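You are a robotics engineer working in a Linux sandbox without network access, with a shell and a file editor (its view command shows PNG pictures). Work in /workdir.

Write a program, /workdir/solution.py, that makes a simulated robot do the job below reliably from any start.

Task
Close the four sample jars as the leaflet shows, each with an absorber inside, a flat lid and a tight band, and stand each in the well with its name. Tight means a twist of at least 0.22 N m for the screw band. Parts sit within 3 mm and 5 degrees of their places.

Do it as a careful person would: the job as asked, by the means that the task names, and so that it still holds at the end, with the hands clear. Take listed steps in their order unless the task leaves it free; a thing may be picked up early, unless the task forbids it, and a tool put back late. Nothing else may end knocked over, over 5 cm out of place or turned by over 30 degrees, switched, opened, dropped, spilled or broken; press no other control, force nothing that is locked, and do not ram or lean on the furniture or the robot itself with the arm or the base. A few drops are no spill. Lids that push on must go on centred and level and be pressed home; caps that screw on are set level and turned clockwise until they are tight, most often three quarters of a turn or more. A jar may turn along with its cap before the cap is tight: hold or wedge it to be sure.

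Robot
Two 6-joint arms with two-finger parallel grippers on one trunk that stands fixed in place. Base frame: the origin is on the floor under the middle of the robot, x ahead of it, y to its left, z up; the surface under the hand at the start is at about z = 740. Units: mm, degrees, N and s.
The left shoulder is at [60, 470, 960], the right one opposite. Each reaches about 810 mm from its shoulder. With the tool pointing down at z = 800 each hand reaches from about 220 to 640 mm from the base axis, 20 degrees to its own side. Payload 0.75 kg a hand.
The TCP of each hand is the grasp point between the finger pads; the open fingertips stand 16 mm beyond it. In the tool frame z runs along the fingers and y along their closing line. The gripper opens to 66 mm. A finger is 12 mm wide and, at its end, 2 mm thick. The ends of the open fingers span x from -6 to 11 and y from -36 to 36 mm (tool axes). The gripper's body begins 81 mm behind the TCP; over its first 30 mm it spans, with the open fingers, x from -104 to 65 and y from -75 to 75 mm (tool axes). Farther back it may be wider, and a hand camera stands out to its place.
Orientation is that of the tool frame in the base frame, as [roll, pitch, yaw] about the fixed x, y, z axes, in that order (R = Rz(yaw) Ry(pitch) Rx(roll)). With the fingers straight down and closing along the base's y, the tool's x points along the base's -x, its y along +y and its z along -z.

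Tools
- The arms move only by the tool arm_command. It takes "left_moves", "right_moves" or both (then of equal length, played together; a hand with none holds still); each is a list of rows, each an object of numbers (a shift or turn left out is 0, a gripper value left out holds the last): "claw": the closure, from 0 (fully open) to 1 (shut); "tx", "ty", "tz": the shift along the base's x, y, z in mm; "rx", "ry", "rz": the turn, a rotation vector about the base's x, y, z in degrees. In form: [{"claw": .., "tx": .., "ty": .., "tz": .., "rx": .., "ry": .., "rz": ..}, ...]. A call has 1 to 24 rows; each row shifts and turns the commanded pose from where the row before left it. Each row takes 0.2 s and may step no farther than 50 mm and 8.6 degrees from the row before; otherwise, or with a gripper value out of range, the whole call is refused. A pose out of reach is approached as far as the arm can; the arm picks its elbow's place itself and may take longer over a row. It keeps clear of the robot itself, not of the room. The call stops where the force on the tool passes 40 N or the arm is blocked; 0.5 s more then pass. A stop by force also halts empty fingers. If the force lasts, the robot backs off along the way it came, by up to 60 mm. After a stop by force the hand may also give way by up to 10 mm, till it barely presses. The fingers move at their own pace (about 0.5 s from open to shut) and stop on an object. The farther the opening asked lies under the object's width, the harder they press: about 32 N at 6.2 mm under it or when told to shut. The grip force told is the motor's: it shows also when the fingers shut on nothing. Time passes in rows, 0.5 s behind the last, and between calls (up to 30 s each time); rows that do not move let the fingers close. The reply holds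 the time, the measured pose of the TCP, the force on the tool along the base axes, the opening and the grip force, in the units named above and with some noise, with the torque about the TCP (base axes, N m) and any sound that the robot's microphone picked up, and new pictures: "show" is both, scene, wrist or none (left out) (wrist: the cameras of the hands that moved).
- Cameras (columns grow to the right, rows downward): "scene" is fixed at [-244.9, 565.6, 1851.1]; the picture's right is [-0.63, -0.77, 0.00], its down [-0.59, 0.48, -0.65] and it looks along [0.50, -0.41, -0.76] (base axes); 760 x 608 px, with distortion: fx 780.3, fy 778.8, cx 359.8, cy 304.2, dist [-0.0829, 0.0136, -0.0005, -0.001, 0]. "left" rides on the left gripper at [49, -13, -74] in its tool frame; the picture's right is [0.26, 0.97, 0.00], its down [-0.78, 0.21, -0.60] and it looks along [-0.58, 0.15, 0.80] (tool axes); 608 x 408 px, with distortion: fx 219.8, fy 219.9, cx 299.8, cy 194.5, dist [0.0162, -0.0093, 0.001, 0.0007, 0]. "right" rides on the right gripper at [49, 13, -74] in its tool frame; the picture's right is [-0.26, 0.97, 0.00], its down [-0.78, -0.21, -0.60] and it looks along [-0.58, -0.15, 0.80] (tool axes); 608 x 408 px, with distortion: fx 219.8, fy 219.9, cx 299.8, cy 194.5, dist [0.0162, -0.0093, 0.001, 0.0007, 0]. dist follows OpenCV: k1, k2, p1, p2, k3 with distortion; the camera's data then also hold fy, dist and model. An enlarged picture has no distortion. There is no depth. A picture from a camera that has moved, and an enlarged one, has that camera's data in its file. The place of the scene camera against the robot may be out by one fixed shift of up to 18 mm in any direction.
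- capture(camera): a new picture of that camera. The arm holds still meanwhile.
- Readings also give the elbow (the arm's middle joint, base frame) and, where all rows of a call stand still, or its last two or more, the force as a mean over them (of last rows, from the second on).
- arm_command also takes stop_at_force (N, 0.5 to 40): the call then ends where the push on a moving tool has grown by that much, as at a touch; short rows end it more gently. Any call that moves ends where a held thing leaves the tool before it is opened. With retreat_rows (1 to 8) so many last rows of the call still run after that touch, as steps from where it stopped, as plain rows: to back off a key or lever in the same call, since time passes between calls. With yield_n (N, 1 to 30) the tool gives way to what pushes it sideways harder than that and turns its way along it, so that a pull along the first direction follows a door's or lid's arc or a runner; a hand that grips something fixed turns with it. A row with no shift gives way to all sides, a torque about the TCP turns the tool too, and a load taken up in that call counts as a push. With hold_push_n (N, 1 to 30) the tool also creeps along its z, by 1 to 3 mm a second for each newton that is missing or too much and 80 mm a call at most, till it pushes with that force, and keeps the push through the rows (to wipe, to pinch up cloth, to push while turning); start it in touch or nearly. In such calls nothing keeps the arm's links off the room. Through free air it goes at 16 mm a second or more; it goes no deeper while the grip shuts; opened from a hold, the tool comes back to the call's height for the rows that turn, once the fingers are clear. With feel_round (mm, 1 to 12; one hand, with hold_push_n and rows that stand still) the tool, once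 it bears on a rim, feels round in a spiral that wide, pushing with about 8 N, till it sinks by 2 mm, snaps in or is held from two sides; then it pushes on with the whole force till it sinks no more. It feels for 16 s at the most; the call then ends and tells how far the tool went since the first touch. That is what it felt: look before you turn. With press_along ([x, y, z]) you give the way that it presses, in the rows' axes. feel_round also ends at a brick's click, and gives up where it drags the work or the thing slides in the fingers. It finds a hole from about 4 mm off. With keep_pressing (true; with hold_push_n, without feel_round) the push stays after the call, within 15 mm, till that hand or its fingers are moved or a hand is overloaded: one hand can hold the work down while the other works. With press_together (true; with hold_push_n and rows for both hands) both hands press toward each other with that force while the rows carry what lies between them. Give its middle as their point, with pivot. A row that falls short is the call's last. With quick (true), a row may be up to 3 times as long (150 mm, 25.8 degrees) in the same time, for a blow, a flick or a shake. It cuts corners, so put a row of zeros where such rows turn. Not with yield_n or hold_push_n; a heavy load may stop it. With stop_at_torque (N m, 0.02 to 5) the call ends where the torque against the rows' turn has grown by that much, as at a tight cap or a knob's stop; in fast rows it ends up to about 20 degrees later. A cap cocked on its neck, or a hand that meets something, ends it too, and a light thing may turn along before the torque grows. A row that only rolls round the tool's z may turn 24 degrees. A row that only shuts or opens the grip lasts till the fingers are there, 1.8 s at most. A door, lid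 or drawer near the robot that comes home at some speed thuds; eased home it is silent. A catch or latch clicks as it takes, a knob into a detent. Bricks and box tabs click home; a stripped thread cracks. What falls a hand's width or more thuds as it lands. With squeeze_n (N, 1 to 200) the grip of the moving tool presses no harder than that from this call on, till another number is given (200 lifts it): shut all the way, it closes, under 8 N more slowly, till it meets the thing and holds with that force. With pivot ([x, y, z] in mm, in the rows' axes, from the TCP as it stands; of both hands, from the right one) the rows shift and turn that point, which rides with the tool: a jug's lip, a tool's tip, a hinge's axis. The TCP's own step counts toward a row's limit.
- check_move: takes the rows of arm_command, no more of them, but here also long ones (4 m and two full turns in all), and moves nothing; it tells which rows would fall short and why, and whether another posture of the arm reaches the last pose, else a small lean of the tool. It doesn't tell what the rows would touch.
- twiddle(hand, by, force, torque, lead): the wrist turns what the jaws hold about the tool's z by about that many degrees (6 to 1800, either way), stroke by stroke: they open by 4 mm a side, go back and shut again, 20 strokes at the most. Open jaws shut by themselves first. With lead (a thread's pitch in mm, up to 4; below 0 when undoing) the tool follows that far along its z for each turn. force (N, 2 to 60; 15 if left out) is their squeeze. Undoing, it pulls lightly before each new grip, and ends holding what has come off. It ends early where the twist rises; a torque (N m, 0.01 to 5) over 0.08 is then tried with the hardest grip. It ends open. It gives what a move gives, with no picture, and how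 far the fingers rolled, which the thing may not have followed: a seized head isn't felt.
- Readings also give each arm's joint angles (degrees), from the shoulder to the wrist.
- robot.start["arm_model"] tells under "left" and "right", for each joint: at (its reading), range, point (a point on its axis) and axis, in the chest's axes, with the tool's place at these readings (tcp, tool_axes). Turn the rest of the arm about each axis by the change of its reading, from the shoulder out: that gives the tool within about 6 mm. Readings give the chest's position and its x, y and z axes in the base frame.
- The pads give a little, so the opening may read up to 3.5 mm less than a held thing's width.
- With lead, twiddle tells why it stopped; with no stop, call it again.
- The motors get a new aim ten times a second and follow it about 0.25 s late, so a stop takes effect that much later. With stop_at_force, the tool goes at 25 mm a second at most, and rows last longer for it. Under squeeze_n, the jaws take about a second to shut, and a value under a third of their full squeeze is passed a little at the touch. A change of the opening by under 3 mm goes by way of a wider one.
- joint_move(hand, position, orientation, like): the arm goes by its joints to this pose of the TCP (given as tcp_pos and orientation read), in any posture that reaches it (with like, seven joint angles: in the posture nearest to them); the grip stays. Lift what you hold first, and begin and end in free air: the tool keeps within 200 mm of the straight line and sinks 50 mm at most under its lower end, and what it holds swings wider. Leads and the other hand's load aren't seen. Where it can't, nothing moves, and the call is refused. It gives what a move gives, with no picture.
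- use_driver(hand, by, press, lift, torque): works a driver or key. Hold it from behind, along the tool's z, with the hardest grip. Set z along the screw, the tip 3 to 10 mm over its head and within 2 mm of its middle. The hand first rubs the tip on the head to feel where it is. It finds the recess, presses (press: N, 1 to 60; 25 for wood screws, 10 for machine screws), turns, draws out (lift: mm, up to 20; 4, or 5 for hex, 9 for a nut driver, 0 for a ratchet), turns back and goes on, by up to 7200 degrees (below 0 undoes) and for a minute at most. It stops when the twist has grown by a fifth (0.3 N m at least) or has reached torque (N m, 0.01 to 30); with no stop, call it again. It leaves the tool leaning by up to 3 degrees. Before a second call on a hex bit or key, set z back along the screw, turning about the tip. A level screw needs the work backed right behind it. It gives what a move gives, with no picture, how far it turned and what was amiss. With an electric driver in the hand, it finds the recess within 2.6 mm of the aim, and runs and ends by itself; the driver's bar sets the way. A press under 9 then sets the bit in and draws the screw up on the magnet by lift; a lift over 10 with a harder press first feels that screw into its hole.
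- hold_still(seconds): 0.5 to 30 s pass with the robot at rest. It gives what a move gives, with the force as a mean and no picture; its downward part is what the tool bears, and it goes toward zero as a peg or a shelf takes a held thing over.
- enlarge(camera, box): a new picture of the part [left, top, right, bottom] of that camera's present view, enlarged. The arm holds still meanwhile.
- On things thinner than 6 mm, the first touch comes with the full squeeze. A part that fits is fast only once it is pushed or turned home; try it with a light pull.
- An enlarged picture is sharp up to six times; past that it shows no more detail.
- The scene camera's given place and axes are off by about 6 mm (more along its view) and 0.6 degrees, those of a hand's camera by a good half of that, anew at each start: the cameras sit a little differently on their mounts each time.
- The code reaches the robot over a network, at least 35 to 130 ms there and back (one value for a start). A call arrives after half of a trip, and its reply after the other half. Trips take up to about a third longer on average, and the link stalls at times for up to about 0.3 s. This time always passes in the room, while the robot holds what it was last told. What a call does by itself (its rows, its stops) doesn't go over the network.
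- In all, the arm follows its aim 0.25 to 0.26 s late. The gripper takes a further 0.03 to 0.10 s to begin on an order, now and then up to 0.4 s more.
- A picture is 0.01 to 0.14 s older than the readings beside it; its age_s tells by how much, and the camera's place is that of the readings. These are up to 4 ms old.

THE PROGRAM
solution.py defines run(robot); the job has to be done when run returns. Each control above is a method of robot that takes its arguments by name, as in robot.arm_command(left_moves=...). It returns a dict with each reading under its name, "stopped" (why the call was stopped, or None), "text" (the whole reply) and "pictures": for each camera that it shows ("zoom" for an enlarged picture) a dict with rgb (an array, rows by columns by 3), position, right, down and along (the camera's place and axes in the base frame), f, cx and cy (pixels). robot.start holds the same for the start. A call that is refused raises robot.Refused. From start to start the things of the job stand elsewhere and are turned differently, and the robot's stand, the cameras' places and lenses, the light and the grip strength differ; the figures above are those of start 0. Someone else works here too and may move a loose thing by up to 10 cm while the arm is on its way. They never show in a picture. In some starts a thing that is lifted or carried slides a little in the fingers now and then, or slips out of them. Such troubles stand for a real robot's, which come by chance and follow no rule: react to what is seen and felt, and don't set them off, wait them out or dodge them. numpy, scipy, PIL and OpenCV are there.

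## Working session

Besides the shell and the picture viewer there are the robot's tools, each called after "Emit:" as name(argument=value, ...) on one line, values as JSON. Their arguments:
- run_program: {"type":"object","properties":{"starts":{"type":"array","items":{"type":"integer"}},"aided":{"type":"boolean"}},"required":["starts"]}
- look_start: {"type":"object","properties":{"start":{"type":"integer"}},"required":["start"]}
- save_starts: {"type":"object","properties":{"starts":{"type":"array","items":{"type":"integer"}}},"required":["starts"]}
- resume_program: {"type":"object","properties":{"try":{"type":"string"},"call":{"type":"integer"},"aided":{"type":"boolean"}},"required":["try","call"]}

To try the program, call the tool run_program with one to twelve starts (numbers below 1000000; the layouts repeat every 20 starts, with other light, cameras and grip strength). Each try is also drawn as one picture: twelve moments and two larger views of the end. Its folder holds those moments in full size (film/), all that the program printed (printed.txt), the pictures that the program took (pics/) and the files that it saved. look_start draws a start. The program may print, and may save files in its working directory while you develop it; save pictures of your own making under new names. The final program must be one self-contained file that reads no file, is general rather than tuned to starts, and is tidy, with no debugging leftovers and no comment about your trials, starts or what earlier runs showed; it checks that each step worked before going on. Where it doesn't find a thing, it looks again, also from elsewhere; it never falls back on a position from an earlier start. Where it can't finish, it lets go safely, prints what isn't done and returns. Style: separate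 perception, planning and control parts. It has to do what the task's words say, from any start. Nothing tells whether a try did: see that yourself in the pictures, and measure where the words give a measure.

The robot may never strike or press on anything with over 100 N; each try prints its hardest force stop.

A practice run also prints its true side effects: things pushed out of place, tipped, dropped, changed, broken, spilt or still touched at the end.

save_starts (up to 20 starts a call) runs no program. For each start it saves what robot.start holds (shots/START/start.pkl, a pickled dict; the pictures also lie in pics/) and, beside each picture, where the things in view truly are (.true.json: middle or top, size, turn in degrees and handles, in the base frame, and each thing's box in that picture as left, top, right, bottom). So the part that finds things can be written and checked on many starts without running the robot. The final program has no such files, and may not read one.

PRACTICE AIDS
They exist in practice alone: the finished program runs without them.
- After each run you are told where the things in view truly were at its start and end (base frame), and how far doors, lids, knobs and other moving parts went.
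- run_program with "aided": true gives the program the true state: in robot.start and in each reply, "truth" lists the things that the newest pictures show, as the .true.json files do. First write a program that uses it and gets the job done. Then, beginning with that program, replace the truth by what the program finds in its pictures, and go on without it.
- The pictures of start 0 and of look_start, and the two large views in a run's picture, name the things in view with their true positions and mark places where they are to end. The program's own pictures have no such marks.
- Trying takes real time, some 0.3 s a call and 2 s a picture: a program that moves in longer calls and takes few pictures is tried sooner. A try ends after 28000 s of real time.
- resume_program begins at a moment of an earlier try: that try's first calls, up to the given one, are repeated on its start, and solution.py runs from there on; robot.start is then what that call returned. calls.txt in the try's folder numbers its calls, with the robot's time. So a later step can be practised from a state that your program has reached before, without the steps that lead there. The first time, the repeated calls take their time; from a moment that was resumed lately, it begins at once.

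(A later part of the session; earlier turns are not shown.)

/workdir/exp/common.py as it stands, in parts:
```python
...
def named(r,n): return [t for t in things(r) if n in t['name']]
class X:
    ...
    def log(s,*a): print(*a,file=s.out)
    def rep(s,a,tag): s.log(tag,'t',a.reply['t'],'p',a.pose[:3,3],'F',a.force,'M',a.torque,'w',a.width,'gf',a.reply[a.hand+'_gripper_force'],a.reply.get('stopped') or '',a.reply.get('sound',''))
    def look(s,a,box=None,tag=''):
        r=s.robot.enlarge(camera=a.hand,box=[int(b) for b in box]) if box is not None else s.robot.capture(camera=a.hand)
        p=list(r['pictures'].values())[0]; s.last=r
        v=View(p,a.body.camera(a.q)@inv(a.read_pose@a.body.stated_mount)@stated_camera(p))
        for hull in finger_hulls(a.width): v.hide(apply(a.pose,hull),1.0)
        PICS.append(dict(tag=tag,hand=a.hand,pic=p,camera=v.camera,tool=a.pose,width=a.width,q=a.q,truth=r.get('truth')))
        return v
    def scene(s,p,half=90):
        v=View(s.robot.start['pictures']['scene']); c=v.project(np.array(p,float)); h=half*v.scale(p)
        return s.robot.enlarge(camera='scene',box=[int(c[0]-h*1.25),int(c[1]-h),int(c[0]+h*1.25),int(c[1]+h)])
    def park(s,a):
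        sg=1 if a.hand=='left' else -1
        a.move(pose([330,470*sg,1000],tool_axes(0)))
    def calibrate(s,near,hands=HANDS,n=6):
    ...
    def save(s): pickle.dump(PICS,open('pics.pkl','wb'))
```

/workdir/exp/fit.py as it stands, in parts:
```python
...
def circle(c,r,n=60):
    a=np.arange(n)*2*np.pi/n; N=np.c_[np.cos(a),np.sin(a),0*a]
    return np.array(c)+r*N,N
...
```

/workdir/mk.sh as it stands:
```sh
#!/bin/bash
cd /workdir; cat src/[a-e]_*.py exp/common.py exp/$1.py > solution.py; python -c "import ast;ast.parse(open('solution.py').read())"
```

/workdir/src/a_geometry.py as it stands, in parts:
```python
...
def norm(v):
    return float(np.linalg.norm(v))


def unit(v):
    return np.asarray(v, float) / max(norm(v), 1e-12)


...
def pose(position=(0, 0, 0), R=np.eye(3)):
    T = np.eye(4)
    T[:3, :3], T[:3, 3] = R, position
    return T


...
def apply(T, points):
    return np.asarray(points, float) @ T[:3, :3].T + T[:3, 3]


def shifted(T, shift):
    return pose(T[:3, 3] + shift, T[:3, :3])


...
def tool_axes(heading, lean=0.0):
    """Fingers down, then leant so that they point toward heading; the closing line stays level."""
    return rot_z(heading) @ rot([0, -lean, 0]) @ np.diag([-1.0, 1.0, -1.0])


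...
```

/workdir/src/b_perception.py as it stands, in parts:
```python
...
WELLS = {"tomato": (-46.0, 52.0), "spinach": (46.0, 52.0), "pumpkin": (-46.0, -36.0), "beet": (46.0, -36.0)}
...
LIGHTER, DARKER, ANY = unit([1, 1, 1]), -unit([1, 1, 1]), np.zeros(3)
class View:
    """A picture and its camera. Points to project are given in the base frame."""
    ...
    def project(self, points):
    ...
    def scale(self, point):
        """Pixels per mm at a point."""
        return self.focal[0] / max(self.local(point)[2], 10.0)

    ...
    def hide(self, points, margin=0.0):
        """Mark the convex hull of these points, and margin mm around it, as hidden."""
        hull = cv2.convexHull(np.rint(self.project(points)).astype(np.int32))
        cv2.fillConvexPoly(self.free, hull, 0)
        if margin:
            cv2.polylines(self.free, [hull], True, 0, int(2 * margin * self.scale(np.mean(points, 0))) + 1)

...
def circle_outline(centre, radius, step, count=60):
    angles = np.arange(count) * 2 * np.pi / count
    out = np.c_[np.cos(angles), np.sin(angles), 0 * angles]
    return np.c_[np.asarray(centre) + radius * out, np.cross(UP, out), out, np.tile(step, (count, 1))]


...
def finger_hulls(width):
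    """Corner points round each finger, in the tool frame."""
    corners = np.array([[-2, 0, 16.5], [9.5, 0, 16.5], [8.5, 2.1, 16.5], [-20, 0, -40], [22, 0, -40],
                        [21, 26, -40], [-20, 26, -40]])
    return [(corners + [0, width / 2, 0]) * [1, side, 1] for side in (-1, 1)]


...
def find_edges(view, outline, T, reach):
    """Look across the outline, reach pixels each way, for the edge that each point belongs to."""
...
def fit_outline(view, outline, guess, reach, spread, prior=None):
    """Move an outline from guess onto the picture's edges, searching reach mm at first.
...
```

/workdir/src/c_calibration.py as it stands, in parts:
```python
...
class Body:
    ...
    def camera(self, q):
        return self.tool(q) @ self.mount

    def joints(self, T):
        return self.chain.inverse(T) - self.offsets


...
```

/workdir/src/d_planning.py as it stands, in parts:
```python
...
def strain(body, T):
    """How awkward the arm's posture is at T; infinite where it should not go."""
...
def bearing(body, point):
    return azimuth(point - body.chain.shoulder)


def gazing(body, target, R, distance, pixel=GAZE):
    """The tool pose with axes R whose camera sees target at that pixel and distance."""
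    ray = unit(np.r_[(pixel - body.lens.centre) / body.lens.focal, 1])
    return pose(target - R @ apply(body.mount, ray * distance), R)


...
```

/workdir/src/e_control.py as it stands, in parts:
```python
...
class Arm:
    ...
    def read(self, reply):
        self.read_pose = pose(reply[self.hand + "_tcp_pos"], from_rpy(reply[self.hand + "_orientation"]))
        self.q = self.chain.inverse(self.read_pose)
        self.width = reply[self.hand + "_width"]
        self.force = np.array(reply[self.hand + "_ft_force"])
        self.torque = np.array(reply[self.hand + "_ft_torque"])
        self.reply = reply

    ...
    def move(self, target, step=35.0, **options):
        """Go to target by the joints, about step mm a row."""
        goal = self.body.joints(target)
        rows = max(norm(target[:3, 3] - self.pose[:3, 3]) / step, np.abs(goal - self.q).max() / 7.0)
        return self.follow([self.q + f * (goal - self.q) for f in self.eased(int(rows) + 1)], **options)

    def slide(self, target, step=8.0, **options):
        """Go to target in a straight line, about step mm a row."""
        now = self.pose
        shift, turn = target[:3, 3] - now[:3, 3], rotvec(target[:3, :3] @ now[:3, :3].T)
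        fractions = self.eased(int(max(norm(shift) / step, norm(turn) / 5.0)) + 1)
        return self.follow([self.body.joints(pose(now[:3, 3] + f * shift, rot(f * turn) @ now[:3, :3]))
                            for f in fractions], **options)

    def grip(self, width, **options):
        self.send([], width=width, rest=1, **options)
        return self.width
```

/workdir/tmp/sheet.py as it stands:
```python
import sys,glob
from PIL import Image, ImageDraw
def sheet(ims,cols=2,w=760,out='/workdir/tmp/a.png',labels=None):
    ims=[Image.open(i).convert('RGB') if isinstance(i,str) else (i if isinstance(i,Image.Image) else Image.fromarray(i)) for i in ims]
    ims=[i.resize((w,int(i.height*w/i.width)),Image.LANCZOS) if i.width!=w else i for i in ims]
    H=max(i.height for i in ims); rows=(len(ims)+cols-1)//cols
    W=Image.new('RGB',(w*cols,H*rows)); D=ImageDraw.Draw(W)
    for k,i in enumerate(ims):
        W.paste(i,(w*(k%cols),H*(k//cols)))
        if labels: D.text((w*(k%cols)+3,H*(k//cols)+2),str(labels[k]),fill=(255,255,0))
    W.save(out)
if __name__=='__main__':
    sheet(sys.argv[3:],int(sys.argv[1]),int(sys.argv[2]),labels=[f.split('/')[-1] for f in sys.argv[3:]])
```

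View /workdir/tmp/a.png

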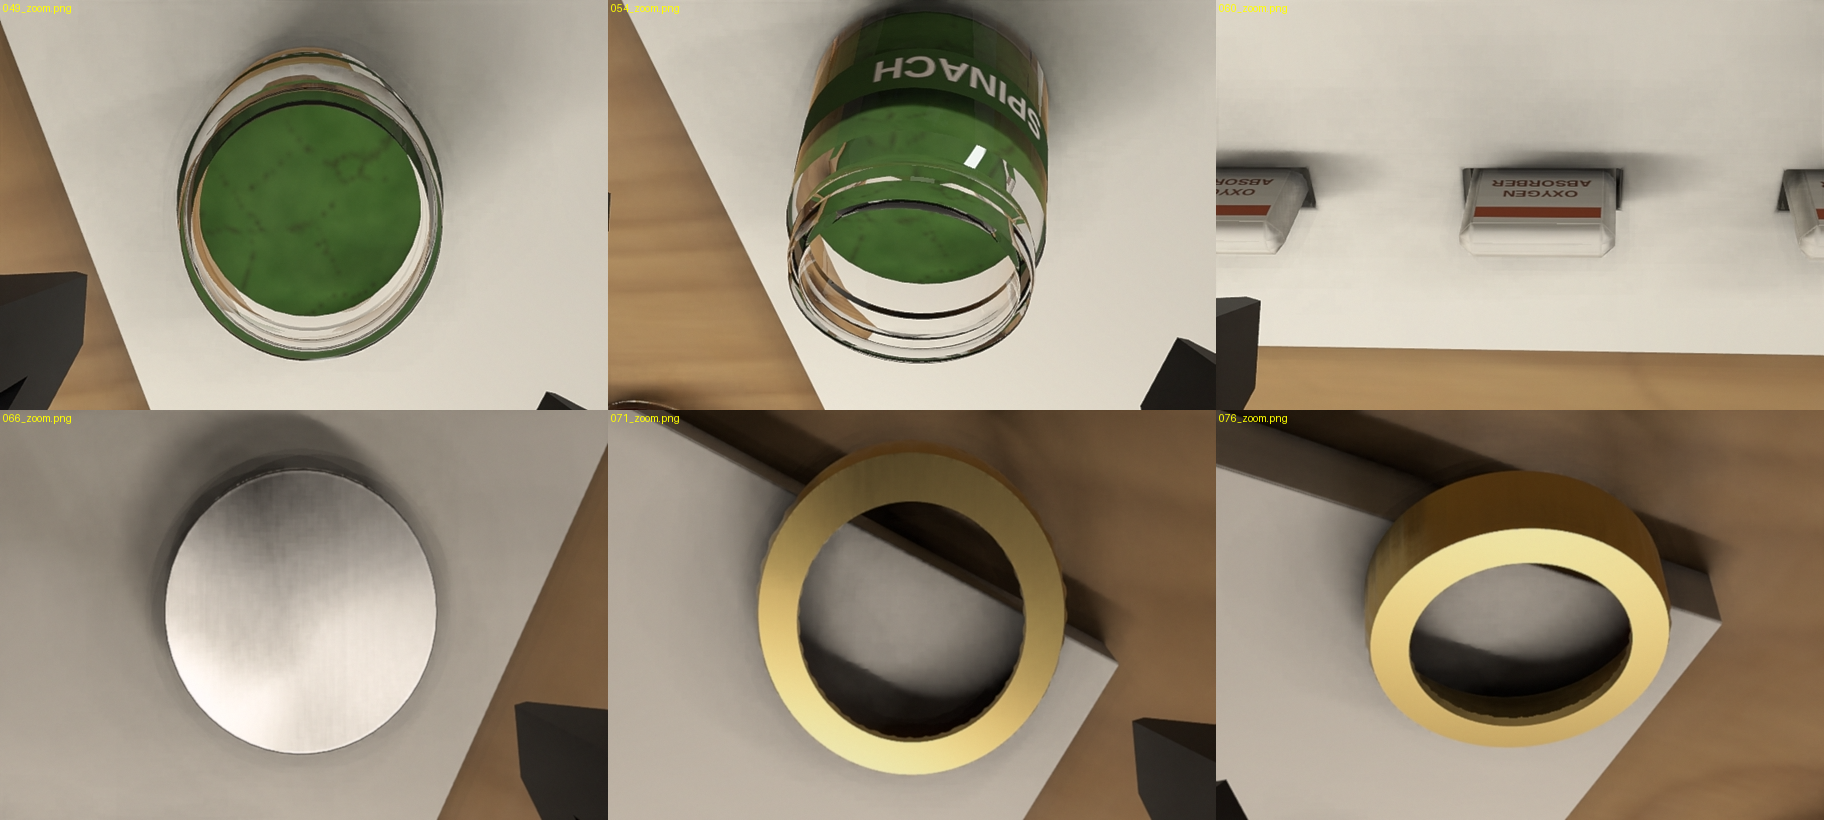

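```bash
cd /workdir && cat > tmp/lib.py <<'E'
import pickle,glob,sys,time,json
sys.path.insert(0,'/workdir/tmp')
for f in sorted(glob.glob('/workdir/src/[a-z]_*.py')): exec(compile(open(f).read(),f,'exec'))
from sheet import sheet
np.set_printoptions(precision=2,suppress=True,linewidth=200)
def load(run):
    P=pickle.load(open(glob.glob(f'/workdir/runs/{run}*/pics.pkl')[0],'rb'))
    for p in P:
        v=p['view']=View(p['pic'],p['camera'])
        if p.get('tool') is not None:
            for hull in finger_hulls(p['width']): v.hide(apply(p['tool'],hull),1.0)
    return P
def draw(v,items,scale=1,base=None):
    im=cv2.resize(v.rgb,None,fx=scale,fy=scale,interpolation=cv2.INTER_CUBIC) if base is None else base
    for pts,col in items:
        for p in (v.project(pts)+.5)*scale-.5: cv2.circle(im,(int(round(p[0])),int(round(p[1]))),1,col if not isinstance(col,int) else (255,0,255),-1)
    return im
def drawfit(v,outline,f,scale=1,base=None):
    pts=apply(f.pose,outline[:,:3]); return draw(v,[(pts[f.good],(0,255,255)),(pts[~f.good&f.seen],(255,0,0))],scale,base)
E
cat > tmp/t2.py <<'E'
from lib import *
P=[p for p in load('009_start1') if p['tag'] not in('cal','tips')]
def rays(v,px):
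    d=np.c_[(px-v.centre)/v.focal,np.ones(len(px))]@v.camera[:3,:3].T; return d
def circ(v,px,z):
    d=rays(v,px); c=v.camera[:3,3]; p=c+d*((z-c[2])/d[:,2])[:,None]
    r=least_squares(lambda x:np.hypot(p[:,0]-x[0],p[:,1]-x[1])-x[2],[*p[:,:2].mean(0),25],loss='soft_l1',f_scale=.1); return r.x,np.abs(r.fun).mean()
def edge(v,z,c,r,step,reach=8,sel=None):
    o=circle_outline((0,0,0),r,step,120); hits,_,s,_=find_edges(v,o,pose((*c,z)),reach); ok=s>.5
    if sel is not None: ok&=sel(o)
    return hits[ok]
v0,v1=P[0]['view'],P[1]['view']
for z in(784,787,790,793):
    a=circ(v0,np.array([[200,210],[215,265],[250,300],[310,316],[370,295],[405,260],[420,205],[415,170.]]),z)
    b=circ(v1,np.array([[215,245],[250,268],[285,279],[320,283],[360,277],[385,268],[402,257.],[320,104],[260,118],[380,122]]),z)
    print(z,a,b)
print('rim')
for z in(810,813,816):
    a=circ(v0,np.array([[178,225],[200,300],[250,345],[310,360],[380,335],[425,280],[443,215],[310,87.]]),z)
    b=circ(v1,np.array([[180,270],[205,320],[255,352],[315,363],[380,345],[415,310],[427,275],[305,199.]]),z)
    print(z,a,b)
v=P[3]['view']
for z in(766,768): print('lid',z,circ(v,edge(v,z,circ(v,np.array([[165,200],[300,60],[437,200],[300,344.]]),z)[0][:2],26,ANY),z))
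for k,pts,pin in((4,[[150,200],[305,42],[457,200],[305,364.]],[[190,210],[305,92],[416,210],[305,332.]]),(5,[[154,240],[315,119],[454,215],[295,337.]],[[193,240],[315,153],[415,225],[295,316.]])):
    v=P[k]['view']
    for z in(767,769,771):
        a=circ(v,np.array(pts),z)[0]; b=circ(v,np.array(pin),z)[0]
        print('band',z,circ(v,edge(v,z,a[:2],a[2],DARKER,4),z),circ(v,edge(v,z,b[:2],b[2],LIGHTER,4),z))
v=P[2]['view']
def onz(v,px,z):
    d=rays(v,np.array(px,float)); c=v.camera[:3,3]; return c+d*((z-c[2])/d[:,2])[:,None]
print(onz(v,[[246,168],[406,169],[406,209]],755),onz(v,[[255,238],[390,238],[255,256],[390,256]],774))
E
cd tmp && python t2.py
```

```text
784 (array([427.19, 323.  ,  25.23]), np.float64(0.25640091202351467)) (array([429.15, 322.85,  26.94]), np.float64(0.3939651038795244))
787 (array([426.41, 323.07,  24.76]), np.float64(0.25175369140306536)) (array([426.28, 323.37,  26.38]), np.float64(0.38585636056612316))
790 (array([425.63, 323.13,  24.29]), np.float64(0.24710287207040738)) (array([423.42, 323.89,  25.81]), np.float64(0.37774697961130566))
793 (array([424.85, 323.19,  23.83]), np.float64(0.24244850762182013)) (array([420.55, 324.42,  25.25]), np.float64(0.3696368654329259))
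rim
810 (array([425.38, 322.91,  25.83]), np.float64(0.25476435063492575)) (array([428.24, 322.46,  25.63]), np.float64(0.4264704935081194))
813 (array([424.49, 322.99,  25.25]), np.float64(0.2492611553600459)) (array([424.76, 323.12,  24.98]), np.float64(0.41577316180072055))
816 (array([423.6 , 323.06,  24.68]), np.float64(0.2437542843165028)) (array([421.28, 323.77,  24.32]), np.float64(0.4051039216428376))
lid 766 (array([ 520.77, -168.67,   26.56]), np.float64(0.019571708821034022))
lid 768 (array([ 520.26, -168.85,   26.22]), np.float64(0.018470314243817842))
band 767 (array([ 395.36, -171.3 ,   29.14]), np.float64(0.042178533992516275)) (array([ 395.34, -171.33,   21.82]), np.float64(0.049852810695965526))
band 769 (array([ 394.89, -171.55,   28.76]), np.float64(0.04163230279418886)) (array([ 394.88, -171.58,   21.54]), np.float64(0.04917296207099578))
band 771 (array([ 394.42, -171.81,   28.37]), np.float64(0.041072481603424214)) (array([ 394.41, -171.83,   21.25]), np.float64(0.049087956651476146))
band 767 (array([ 397.23, -169.91,   29.22]), np.float64(0.03674246635149059)) (array([ 397.56, -169.81,   21.98]), np.float64(0.07690331132238404))
band 769 (array([ 395.44, -171.01,   28.78]), np.float64(0.03617047217581648)) (array([ 395.76, -170.91,   21.65]), np.float64(0.07593387926547525))
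band 771 (array([ 393.65, -172.1 ,   28.33]), np.float64(0.035611035869493185)) (array([ 393.96, -172.01,   21.32]), np.float64(0.07471509527566782))
[[600.65 352.44 755.  ]
 [598.67 380.56 755.  ]
 [605.94 381.51 755.  ]] [[602.64 356.   774.  ]
 [600.83 378.1  774.  ]
 [605.9  355.96 774.  ]
 [604.03 378.47 774.  ]]
```

```bash
cd /workdir && cat > exp/e7.py <<'E'
def run(robot):
    x=X(robot); H=named(robot.start,'holder')[0]
    Hd=x.calibrate(np.array(H['centre'])); L,R=x.arms['left'],x.arms['right']
    def tr(n,near):
        r=robot.hold_still(seconds=0.5); t=sorted(named(x.last,n),key=lambda t:norm(np.array(t['centre'][:2])-near[:2]))[:1]; x.log('  TRUTH',t)
    def down(a,T,tag,h=50):
        a.move(shifted(T,[0,0,h+40])); a.slide(shifted(T,[0,0,20])); a.slide(T,step=5); x.rep(a,tag); x.log('   err',a.pose[:3,3]-T[:3,3])
    def G(a,p,lean=0,head=None):
        Rm=tool_axes(bearing(a.body,np.array(p)) if head is None else head,lean); return pose(np.array(p)-Rm@[3,0,0],Rm)
    w=apply(Hd,[*WELLS['spinach'],0]); x.log('well',w)
    # jar
    T=G(L,(424.6,323,755+44)); down(L,T,'at jar'); L.grip(0); x.rep(L,'grip'); x.look(L,tag='jar held')
    L.slide(shifted(T,[0,0,60]),step=15); x.rep(L,'lifted'); x.look(L,tag='jar lifted')
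    T=G(L,(w[0],w[1],766+44+4)); down(L,T,'over well'); x.look(L,tag='over well'); x.scene(w+[0,0,20],60)
    for dz in(8,16,22,27):
        L.slide(shifted(T,[0,0,-dz]),step=4); x.rep(L,f'in {dz}')
    L.grip(66); x.rep(L,'open'); L.slide(shifted(T,[0,0,50])); x.look(L,tag='jar in'); tr('spinach',w)
    # sachet
    T=G(L,(603.4,367.2,774+4),head=94.7-180); T=pose(np.array([603.4,367.2,778])-T[:3,:3]@[3,0,0],T[:3,:3]); L.grip(25); down(L,T,'at sachet'); L.grip(0); x.rep(L,'grip')
    L.slide(shifted(T,[0,0,70])); x.look(L,tag='sachet held')
    T=G(L,(w[0],w[1],804+14)); down(L,T,'sachet over'); x.look(L,tag='sachet over'); x.scene(w+[0,0,30],50)
    L.grip(24); x.rep(L,'open'); L.slide(shifted(T,[0,0,50])); x.look(L,tag='sachet in'); tr('sachet',w); L.grip(66); x.park(L)
    # lid
    lean=20
    T=G(R,(520.2,-168.9,766+11),head=45); down(R,T,'at lid'); R.grip(0,squeeze_n=12); x.rep(R,'grip'); x.look(R,tag='lid held')
    R.slide(shifted(T,[0,0,70])); x.look(R,tag='lid lifted'); x.scene(R.pose[:3,3]-[0,0,10],45)
    T=G(R,(w[0],w[1],804+11+7)); x.log(strain(R.body,T),R.body.joints(T)); 
    x.save()
E
./mk.sh e7; python - <<'E'
import numpy as np
for n,(a,b) in {"tomato": (-46.0, 52.0), "spinach": (46.0, 52.0), "pumpkin": (-46.0, -36.0), "beet": (46.0, -36.0)}.items():
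    c,s=np.cos(np.radians(70)),np.sin(np.radians(70)); p=np.array([416+c*a-s*b,82+s*a+c*b]); print(n,p,np.hypot(*(p-[60,470])),np.hypot(*(p-[60,-470])))
E
```

```text
tomato [351.40305713  56.5591869 ] 505.8152307334335 601.8141897694575
spinach [382.86891031 143.01090801] 459.5282358323302 692.8395965764777
pumpkin [434.09600776  26.46141428] 580.2364173656301 621.6283124918419
beet [465.56186094 112.9131354 ] 540.3623339228585 710.1184031327754
```

```bash
cd /workdir && cat > exp/e7.py <<'E'
def run(robot):
    x=X(robot); H=named(robot.start,'holder')[0]
    Hd=x.calibrate(np.array(H['centre'])); L,R=x.arms['left'],x.arms['right']
    def tr(n,near):
        t=sorted(named(x.last,n),key=lambda t:norm(np.array(t['centre'][:2])-near[:2]))[:1]; x.log('  TRUTH',t)
    def down(a,T,tag,h=50):
        a.move(shifted(T,[0,0,h+40])); a.slide(shifted(T,[0,0,20])); a.slide(T,step=5); x.rep(a,tag); x.log('   err',a.pose[:3,3]-T[:3,3])
    def G(a,p,zg=0,lean=0,head=None):
        Rm=tool_axes(bearing(a.body,np.array(p)) if head is None else head,lean); return pose(np.array(p)-Rm@[3.5,0,zg],Rm)
    w=apply(Hd,[*WELLS['spinach'],0]); x.log('well',w)
    # jar
    T=G(L,(424.6,323,755+44)); down(L,T,'at jar'); L.grip(0); x.rep(L,'grip'); x.look(L,tag='jar held')
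    L.slide(shifted(T,[0,0,60]),step=15); x.rep(L,'lifted'); x.look(L,tag='jar lifted')
    T=G(L,(w[0],w[1],766+44+4)); down(L,T,'over well'); x.look(L,tag='over well'); x.scene(w+[0,0,20],60)
    for dz in(8,16,22,27):
        L.slide(shifted(T,[0,0,-dz]),step=4); x.rep(L,f'in {dz}')
    L.grip(66); x.rep(L,'open'); L.slide(shifted(T,[0,0,50])); x.look(L,tag='jar in'); tr('spinach',w)
    # sachet
    T=G(L,(603.4,367.2,774),4,head=4.7-90); L.grip(25); down(L,T,'at sachet'); L.grip(0); x.rep(L,'grip')
    L.slide(shifted(T,[0,0,70])); x.look(L,tag='sachet held')
    T=G(L,(w[0],w[1],778+28+3),4); down(L,T,'sachet over'); x.look(L,tag='sachet over'); x.scene(w+[0,0,30],50)
    L.grip(24); x.rep(L,'open'); L.slide(shifted(T,[0,0,50])); x.look(L,tag='sachet in'); tr('sachet',w); L.grip(66); x.park(L)
    # lid
    T=G(R,(520.2,-168.9,766),11,32); down(R,T,'at lid'); R.grip(0,squeeze_n=12); x.rep(R,'grip'); x.look(R,tag='lid held')
    R.slide(shifted(T,[0,0,70])); x.look(R,tag='lid lifted'); x.scene(R.pose[:3,3]-[0,0,10],45)
    T=G(R,(w[0],w[1],804+7),11,32); x.log(strain(R.body,T),R.body.joints(T)); down(R,T,'over jar',20); x.look(R,tag='lid over'); x.scene(w+[0,0,30],50)
    for dz in(4,7,10):
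        R.slide(shifted(T,[0,0,-dz]),step=4); x.rep(R,f'in {dz}')
    R.grip(66); x.rep(R,'open'); R.slide(shifted(T,[0,0,50])); x.look(R,tag='lid on'); tr('lid',w); x.scene(w+[0,0,30],50)
    # band
    T=G(R,(395,-171.4,763),8,32); x.log(strain(R.body,T)); down(R,T,'at band'); R.grip(0,squeeze_n=20); x.rep(R,'grip'); x.look(R,tag='band held')
    R.slide(shifted(T,[0,0,70])); x.look(R,tag='band lifted'); x.scene(R.pose[:3,3]-[0,0,10],45)
    T=G(R,(w[0],w[1],806+8+4),8,32); down(R,T,'over jar',20); x.look(R,tag='band over'); x.scene(w+[0,0,30],50)
    for dz in(4,8,12,16):
        R.slide(shifted(T,[0,0,-dz]),step=4); x.rep(R,f'in {dz}')
    R.grip(66); x.rep(R,'open'); R.slide(shifted(T,[0,0,50])); x.look(R,tag='band on'); tr('band',w); x.scene(w+[0,0,30],50); x.park(R)
    T=G(L,(w[0],w[1],806),6); down(L,T,'at band'); x.look(L,tag='before twist')
    r=robot.twiddle(hand='left',by=500,force=20,torque=0.3,lead=3); x.log(r['text']); L.read(r); L.aim=L.read_pose
    L.slide(shifted(T,[0,0,50])); x.look(L,tag='twisted'); tr('band',w); tr('spinach',w); x.scene(w+[0,0,30],50); x.park(L)
    x.save()
E
./mk.sh e7
```

```text
(no output)
```

Emit:
run_program(starts=[1], aided=true)

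```text
start 1: the program ran to its end; ended at 249 s after 127 calls; force stops 3, the hardest at 40 N; side effects: none; picture: runs/010_start1/film.png
truly, at the start (base frame, mm): jar holder middle [411.0, 80.0, 753.0], turned 70.0 degrees; tomato jar middle [601.0, 176.0, 769.0], turned 54.0 degrees; small absorber sachet middle [592.0, 474.0, 760.0], turned -86.0 degrees; flat lid middle [514.0, -170.0, 766.0], turned -88.0 degrees; spinach jar middle [422.0, 321.0, 784.0], turned -116.0 degrees; small absorber sachet middle [596.0, 418.0, 760.0], turned -86.0 degrees; flat lid middle [603.0, -166.0, 766.0], turned -88.0 degrees; small absorber sachet middle [600.0, 362.0, 760.0], turned -86.0 degrees; flat lid middle [606.0, -255.0, 766.0], turned -88.0 degrees; beet jar middle [474.0, 520.0, 778.0], turned 27.0 degrees; small absorber sachet middle [604.0, 306.0, 760.0], turned -86.0 degrees; flat lid middle [610.0, -344.0, 766.0], turned -88.0 degrees; screw band middle [536.0, -300.0, 762.0], turned 95.0 degrees; screw band middle [595.0, -425.0, 747.0], turned 131.0 degrees; screw band middle [389.0, -173.0, 762.0], turned -165.0 degrees; screw band middle [309.0, -337.0, 747.0], turned 83.0 degrees
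truly, at the end (base frame, mm): jar holder middle [415.0, 92.0, 753.0], turned 69.0 degrees; tomato jar middle [601.0, 176.0, 769.0], turned 54.0 degrees; small absorber sachet middle [592.0, 474.0, 760.0], turned -86.0 degrees; flat lid middle [381.0, 151.0, 758.0], turned -57.0 degrees; spinach jar middle [484.0, 333.0, 784.0], turned -116.0 degrees; small absorber sachet middle [596.0, 418.0, 760.0], turned -86.0 degrees; flat lid middle [603.0, -166.0, 766.0], turned -88.0 degrees; pumpkin jar middle [315.0, 340.0, 769.0], turned -98.0 degrees; flat lid middle [606.0, -255.0, 766.0], turned -88.0 degrees; beet jar middle [474.0, 520.0, 778.0], turned 27.0 degrees; small absorber sachet middle [604.0, 306.0, 760.0], turned -86.0 degrees; flat lid middle [610.0, -344.0, 766.0], turned -88.0 degrees; screw band middle [536.0, -300.0, 762.0], turned 95.0 degrees; screw band middle [595.0, -425.0, 747.0], turned 131.0 degrees; screw band middle [381.0, -170.0, 762.0], turned -165.0 degrees; screw band middle [309.0, -337.0, 747.0], turned 83.0 degrees
```

```bash
cd /workdir && d=$(ls -d runs/* | tail -1); tail -n +17 $d/o.txt; python tmp/sheet.py 5 380 $(ls $d/pics/*.png | tail -n +18)
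```

```text
well [383.01 142.69 766.  ]
at jar t 86.1 p [427.13 322.54 798.35] F [-3.8  1.3  4.1] M [ 0.2   0.32 -0.02] w 66.0 gf 0.0  
   err [-0.72  0.84 -0.65]
grip t 87.2 p [427.23 322.54 798.25] F [-3.6  1.8  5. ] M [0.12 0.34 0.04] w 0.0 gf 21.4  
lifted t 89.7 p [428.03 321.74 855.68] F [-3.3  0.4 -9.8] M [-0.07 -0.38 -0.06] w 0.0 gf 21.3  
over well t 97.6 p [383.63 140.52 813.52] F [ 3.2 -2.6  5.6] M [ 0.31  0.22 -0.06] w 0.0 gf 21.5  
   err [-1.83  0.32 -0.48]
in 8 t 99.5 p [384.31 140.15 804.64] F [-6.   6.8  3.9] M [ 0.09 -0.01 -0.09] w 0.0 gf 20.7  
in 16 t 101.2 p [383.32 141.23 796.74] F [-8.6  9.   2.9] M [ 0.35  0.16 -0.02] w 0.0 gf 21.0  
in 22 t 103.0 p [384.32 139.49 792.19] F [ 0.9 -1.2  4.2] M [ 0.37  0.2  -0.05] w 0.0 gf 20.7  
in 27 t 104.8 p [386.55 139.98 788.19] F [ 2.6 -4.1  5.4] M [0.21 0.3  0.12] w 0.0 gf 21.6  
open t 105.9 p [387.13 140.8  785.47] F [ 1.4 -3.   3.6] M [ 0.1   0.01 -0.01] w 65.6 gf 0.0  
  TRUTH [{'name': 'spinach jar', 'centre': [484.0, 333.0, 784.0], 'size': [56.0, 56.0, 58.0], 'yaw': -116.0, 'tilt': 0, 'foot_top_z': [755.0, 813.0]}]
at sachet t 119.2 p [604.64 361.94 781.53] F [ 5.1 -0.4  4.7] M [-0.01  0.38  0.01] w 25.3 gf 0.0  
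   err [ 0.95 -1.77  3.53]
grip t 120.1 p [604.52 362.44 781.21] F [-9.5  2.2  5. ] M [-0.16 -0.12  0.01] w 4.6 gf 26.6  
sachet over t 132.4 p [383.76 139.52 814.23] F [ 2.7 -3.   5.6] M [ 0.31  0.19 -0.02] w 4.5 gf 27.1  
   err [-1.7  -0.67  1.23]
open t 133.3 p [384.07 139.33 813.84] F [ 0.9 -2.6  5.3] M [ 0.35  0.19 -0.06] w 23.2 gf 0.1  
  TRUTH [{'name': 'small absorber sachet', 'centre': [376.0, 141.0, 764.0], 'size': [26.0, 28.0, 6.0], 'yaw': -46.0, 'tilt': 90, 'foot_top_z': [750.0, 778.0]}]
at lid t 150.2 p [ 515.63 -169.86  776.15] F [-10.5  -6.2   6.3] M [-0.25  0.38  0.04] w 66.0 gf 0.0  
   err [-2.18  0.61 -1.03]
grip t 151.9 p [ 517.   -169.27  776.76] F [-10.8  -8.3   4.6] M [ 0.13 -0.15 -0.02] w 50.9 gf 10.1  
0.782131849372155 [62.76 60.9  41.74 -1.81 46.62 -2.27]
over jar t 162.9 p [382.44 139.78 819.97] F [ -9.2 -16.3   3.7] M [-0.4   0.07  0.04] w 50.9 gf 10.3  
   err [ 0.77 -0.38 -2.21]
in 4 t 164.6 p [382.67 138.19 815.83] F [4.1 7.2 4.3] M [-0.36  0.15 -0.04] w 50.9 gf 10.1  
in 7 t 166.1 p [381.03 140.19 815.3 ] F [-13.1 -25.1   3.8] M [-0.2   0.03  0.  ] w 50.9 gf 10.1  
in 10 t 167.7 p [381.91 142.02 815.24] F [-0.4 -2.6  5.2] M [-0.28  0.21 -0.01] w 50.9 gf 10.1  
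open t 168.6 p [383.27 140.83 812.77] F [-12.  -25.7   2.7] M [ 0.38 -0.09  0.04] w 66.2 gf 0.1  
  TRUTH [{'name': 'flat lid', 'centre': [376.0, 140.0, 758.0], 'size': [52.0, 52.0, 5.0], 'yaw': -57.0, 'tilt': 0, 'foot_top_z': [756.0, 761.0]}]
inf
at band t 180.7 p [ 398.49 -165.57  787.04] F [-7.5 -7.1  6.8] M [-0.18  0.34  0.11] w 66.2 gf 0.0  
   err [ 4.44  6.68 15.4 ]
grip t 183.0 p [ 399.68 -163.28  787.83] F [-8.6 -5.7  5.1] M [ 0.07 -0.31 -0.06] w 0.2 gf 20.9  
over jar t 199.6 p [379.4    4.19 791.43] F [ -7.9 -12.7   3.9] M [ 0.29 -0.23  0.07] w 0.2 gf 20.8  
   err [  -3.01 -137.38  -35.21]
in 4 t 209.4 p [375.19   3.57 785.57] F [ -9.4 -18.3   7.2] M [ 0.25 -0.18  0.02] w 0.2 gf 21.3  
in 8 t 219.2 p [368.09   5.78 774.34] F [-10.7 -16.6   4.3] M [ 0.28 -0.21  0.07] w 0.2 gf 20.6  
in 12 t 222.3 p [357.82 -81.67 760.1 ] F [2.7 3.8 0.1] M [-0.32  0.19  0.02] w 6.0 gf 0.1 stopped in row 13 (right hand): the force on the tool passed its limit at 40 N (the readings are from after the stop); the commanded pose is now the measured one 
in 16 t 223.4 p [354.66 -71.49 759.76] F [3.4 5.7 3.1] M [-0.35  0.29 -0.06] w 1.8 gf 0.1 stopped in row 3 (right hand): the force on the tool passed its limit at 40 N (the readings are from after the stop); the commanded pose is now the measured one 
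open t 224.6 p [353.22 -69.57 760.66] F [0.8 7.2 0.3] M [-0.32  0.06  0.01] w 65.9 gf 0.0  
  TRUTH [{'name': 'screw band', 'centre': [381.0, -170.0, 762.0], 'size': [59.0, 59.0, 14.0], 'yaw': -165.0, 'tilt': 0, 'foot_top_z': [755.0, 768.0]}]
at band t 239.0 p [385.28 140.24 812.35] F [ 3.1 -2.6  5.3] M [ 0.32  0.21 -0.01] w 66.3 gf 0.2  
   err [-0.18  0.05  0.35]
t: 242.9
left_tcp_pos: [380.0, 139.8, 808.3]
left_orientation: [178.6, -1.0, 129.2]
left_ft_force: [0.7, 1.0, 3.6]
left_mean force: [0.18, 0.26, 3.72]
left_ft_torque: [0.17, 0.03, -0.09]
left_width: 0.2
left_gripper_force: 15.0
left_joint angles: [46.5, 33.5, 0.0, 90.8, -1.7, 56.6, -3.4]
left_elbow: [207.1, 314.1, 1173.7]
right_tcp_pos: [315.3, -466.9, 1011.6]
right_orientation: [-179.4, -3.1, -175.3]
right_ft_force: [6.6, 0.1, -0.8]
right_mean force: [6.94, 0.78, -0.53]
right_ft_torque: [0.02, -0.15, 0.01]
right_width: 66.0
right_gripper_force: 0.0
right_joint angles: [1.3, -16.7, 0.0, 117.0, -0.8, 82.8, -3.3]
right_elbow: [30.1, -470.9, 1262.4]
chest position: [-0.0, -0.0, 960.0]
chest axes: [[1.0, 0.0, 0.0], [0.0, 1.0, 0.0], [0.0, 0.0, 1.0]]
stops so far: 3, the hardest at 40 N
fingers rolled: 0.0
strokes: 0
stopped: the jaws are shut, and hold nothing
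  TRUTH [{'name': 'screw band', 'centre': [381.0, -170.0, 762.0], 'size': [59.0, 59.0, 14.0], 'yaw': -165.0, 'tilt': 0, 'foot_top_z': [755.0, 768.0]}]
  TRUTH [{'name': 'spinach jar', 'centre': [484.0, 333.0, 784.0], 'size': [56.0, 56.0, 58.0], 'yaw': -116.0, 'tilt': 0, 'foot_top_z': [755.0, 813.0]}]
```

View /workdir/tmp/a.png

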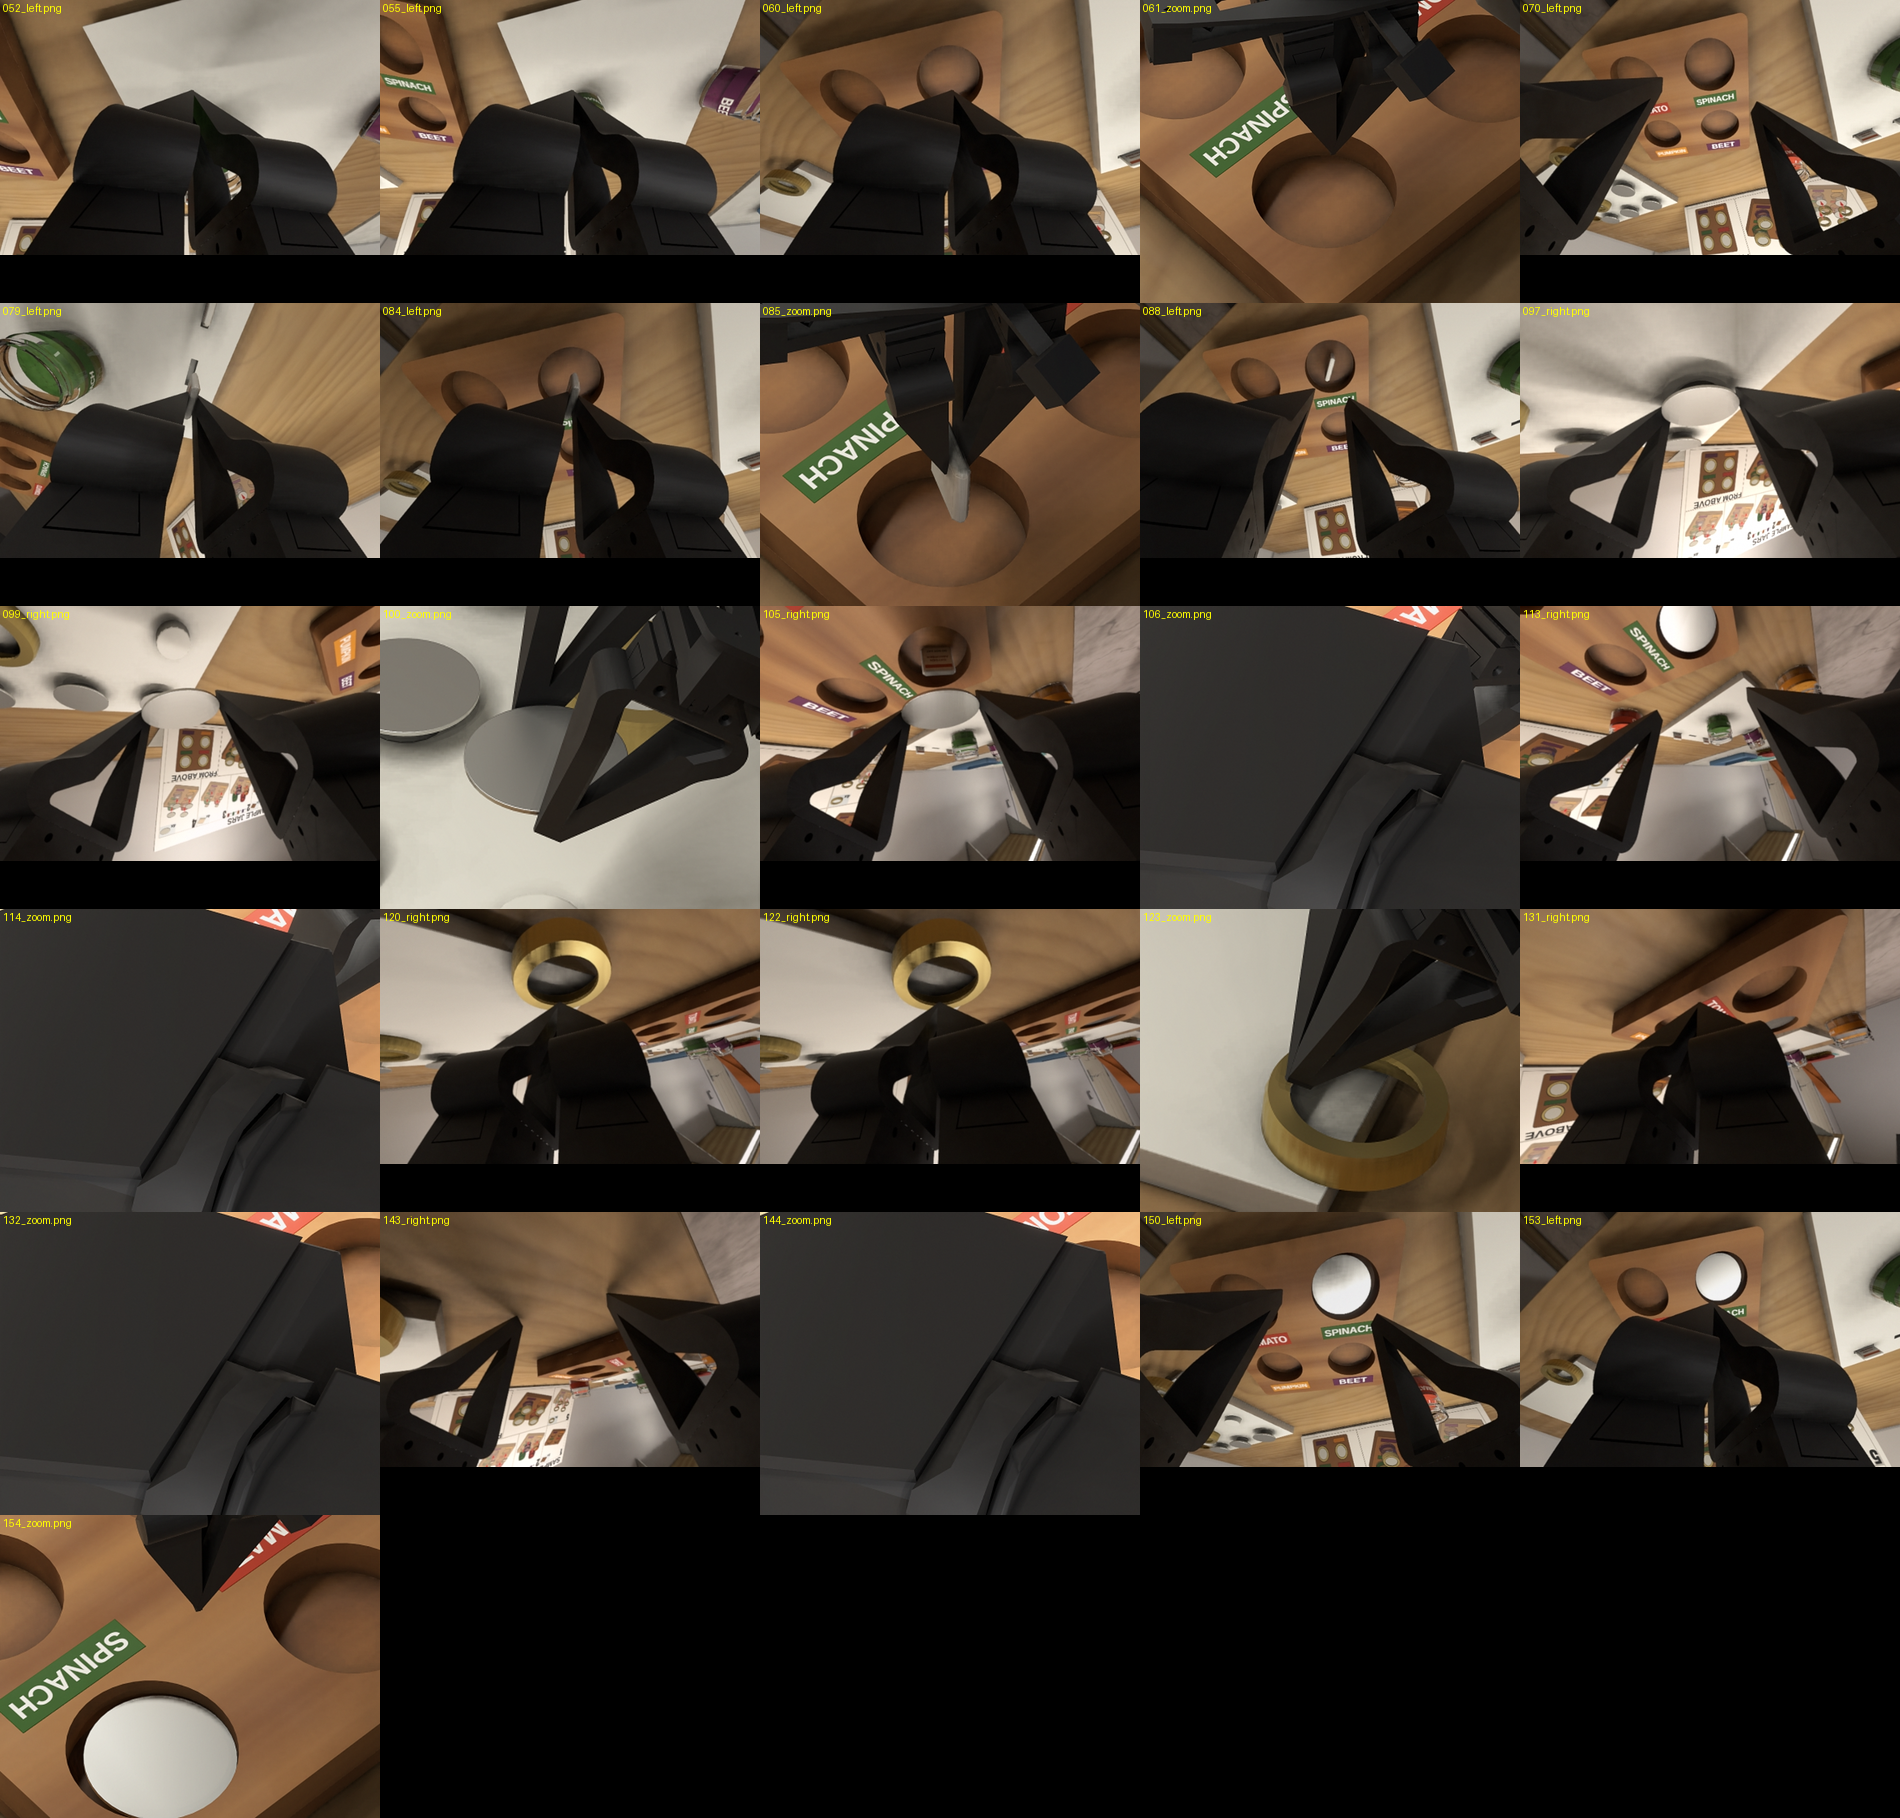

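```bash
cd /workdir && cat >> exp/common.py <<'E'
    def tr(s,n,near):
        t=sorted(named(s.last,n),key=lambda t:norm(np.array(t['centre'][:2])-near[:2]))[:1]
        s.log('  TRUTH',[(k['name'],k['centre'],k['yaw'],k['tilt'],k['foot_top_z']) for k in t]); return t[0] if t else None
    def down(s,a,T,tag,h=50):
        assert np.isfinite(strain(a.body,T)),(tag,a.body.joints(T))
        if h: a.move(shifted(T,[0,0,h+40]))
        a.slide(shifted(T,[0,0,20])); a.slide(T,step=5); s.rep(a,tag); s.log('   err',a.pose[:3,3]-T[:3,3])
    def G(s,a,p,zg=0,lean=0,head=None):
        Rm=tool_axes(bearing(a.body,np.array(p)) if head is None else head,lean); return pose(np.array(p)-Rm@[3.5,0,zg],Rm)
    def zoom(s,a,p,half,tag=''):
        v=View(s.robot.start['pictures'][a.hand],a.body.camera(a.q)); c=v.project(p); r=half*v.scale(p)
        return s.look(a,[max(0,c[0]-1.49*r),max(0,c[1]-r),min(607,c[0]+1.49*r),min(407,c[1]+r)],tag)
    def locate(s,a,n,near,outline,dz,T=None,lean=0):
        p=np.array(near,float)
        for k in range(3):
            a.move(gazing(a.body,p,tool_axes(bearing(a.body,p),lean),160)); v=s.zoom(a,p,50,'loc '+n); t=s.tr(n,p)
            if t is None: s.look(a); t=s.tr(n,p)
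            c=np.array(t['centre'])+[3,0,dz]; far=norm(c[:2]-p[:2])>15; p=c
            if not far: break
        f=fit_outline(v,outline,pose(p),7,[5,5,.3,.1,.1,.1]); f=fit_outline(v,outline,f.pose,2,[5,5,.3,.1,.1,.1]); s.log('fit',n,f.position,f.support); return f.position
    def cmd(s,a,name,**k):
        r=getattr(s.robot,name)(**k); a.read(r); a.aim=a.read_pose; s.log('>',name,{u:v for u,v in k.items() if 'moves' not in u},'|',' | '.join(l for l in r['text'].split('\n') if not l.startswith(('left_','right_','chest','t:')))); s.rep(a,name); return r
O_JAR=circle_outline((0,0,0),24.8,unit([1,0,1]),90); O_LID=circle_outline((0,0,0),26.15,ANY,90)
O_BAND=np.vstack([circle_outline((0,0,0),28.75,DARKER,90),circle_outline((0,0,0),21.6,LIGHTER,90)])
E
cat > exp/e8.py <<'E'
def run(robot):
    x=X(robot)
    try: go(x,robot)
    finally: x.save()
def go(x,robot):
    H=named(robot.start,'holder')[0]
    Hd=x.calibrate(np.array(H['centre'])); L,R=x.arms['left'],x.arms['right']; G,down,tr=x.G,x.down,x.tr
    w=apply(Hd,[*WELLS['tomato'],0]); x.log('well',w)
    p=np.array([424,323,787.])
    for k in range(3):
        p=x.locate(L,'spinach',p,O_JAR,3)
        T=G(L,(p[0],p[1],755+44))
        for dz in(50,35,25): L.slide(shifted(T,[0,0,dz])); x.look(L,tag='approach'); tr('spinach',p)
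        down(L,T,'at jar',0); L.grip(0); x.rep(L,'grip'); x.look(L,tag='jar held')
        if L.width>40: break
        L.slide(shifted(T,[0,0,60])); L.grip(66)
    L.slide(shifted(T,[0,0,60]),step=15); x.rep(L,'lifted'); x.look(L,tag='jar lifted')
    T=G(L,(w[0],w[1],766+44+4)); down(L,T,'over well'); x.look(L,tag='over well'); tr('spinach',w)
    for dz in(8,16,22):
        L.slide(shifted(T,[0,0,-dz]),step=4); x.rep(L,f'in {dz}')
    L.grip(66); x.rep(L,'open'); L.slide(shifted(T,[0,0,50])); x.look(L,tag='jar in'); tr('spinach',w)
    # sachet
    T=G(L,(603.4,367.2,769),11,25,head=4.7); L.grip(40); down(L,T,'at sachet'); L.grip(0,squeeze_n=10); x.rep(L,'grip')
    L.slide(shifted(T,[0,0,70])); x.look(L,tag='sachet held')
    T=G(L,(w[0],w[1],782+24+3),11,-5); down(L,T,'sachet over'); x.look(L,tag='sachet over'); tr('sachet',w)
    L.grip(33); x.rep(L,'open'); L.slide(shifted(T,[0,0,50])); x.look(L,tag='sachet in'); tr('sachet',w); L.grip(66); x.park(L)
    # lid
    p=x.locate(R,'lid',(520,-169,768),O_LID,2)
    T=G(R,p-[0,0,1],11,10); down(R,T,'at lid',0); R.grip(0,squeeze_n=12); x.rep(R,'grip'); x.look(R,tag='lid held')
    R.slide(shifted(T,[0,0,70])); x.look(R,tag='lid lifted')
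    T=G(R,(w[0],w[1],808+7),11,10); down(R,T,'over jar',20); x.look(R,tag='lid over'); tr('lid',w)
    for dz in(4,7,10):
        R.slide(shifted(T,[0,0,-dz]),step=4); x.rep(R,f'in {dz}')
    x.look(R,tag='lid down'); tr('lid',w)
    R.grip(66); x.rep(R,'open'); R.slide(shifted(T,[0,0,50])); x.look(R,tag='lid on'); tr('lid',w)
    # band
    p=x.locate(R,'band',(395,-171,769),O_BAND,7)
    T=G(R,p-[0,0,5],8,10); down(R,T,'at band',0); R.grip(0,squeeze_n=20); x.rep(R,'grip'); x.look(R,tag='band held')
    R.slide(shifted(T,[0,0,70])); x.look(R,tag='band lifted')
    T=G(R,(w[0],w[1],810+9+4),8,10); down(R,T,'over jar',20); x.look(R,tag='band over'); tr('band',w)
    for dz in(4,8,12,16):
        R.slide(shifted(T,[0,0,-dz]),step=4); x.rep(R,f'in {dz}')
    x.look(R,tag='band down'); tr('band',w)
    R.grip(66); x.rep(R,'open'); R.slide(shifted(T,[0,0,50])); x.look(R,tag='band on'); t=tr('band',w); x.park(R)
    T=G(L,(w[0],w[1],t['centre'][2]),8); down(L,T,'at band'); x.look(L,tag='before twist')
    for k in range(3):
        x.cmd(L,'twiddle',hand='left',by=270,force=20,torque=0.3,lead=3); x.look(L,tag='twisted'); tr('band',w); tr('spinach',w)
    L.slide(shifted(L.pose,[0,0,50])); x.look(L,tag='twisted'); x.park(L); x.scene(w+[0,0,30],50)
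E
./mk.sh e8
```

```text
(no output)
```

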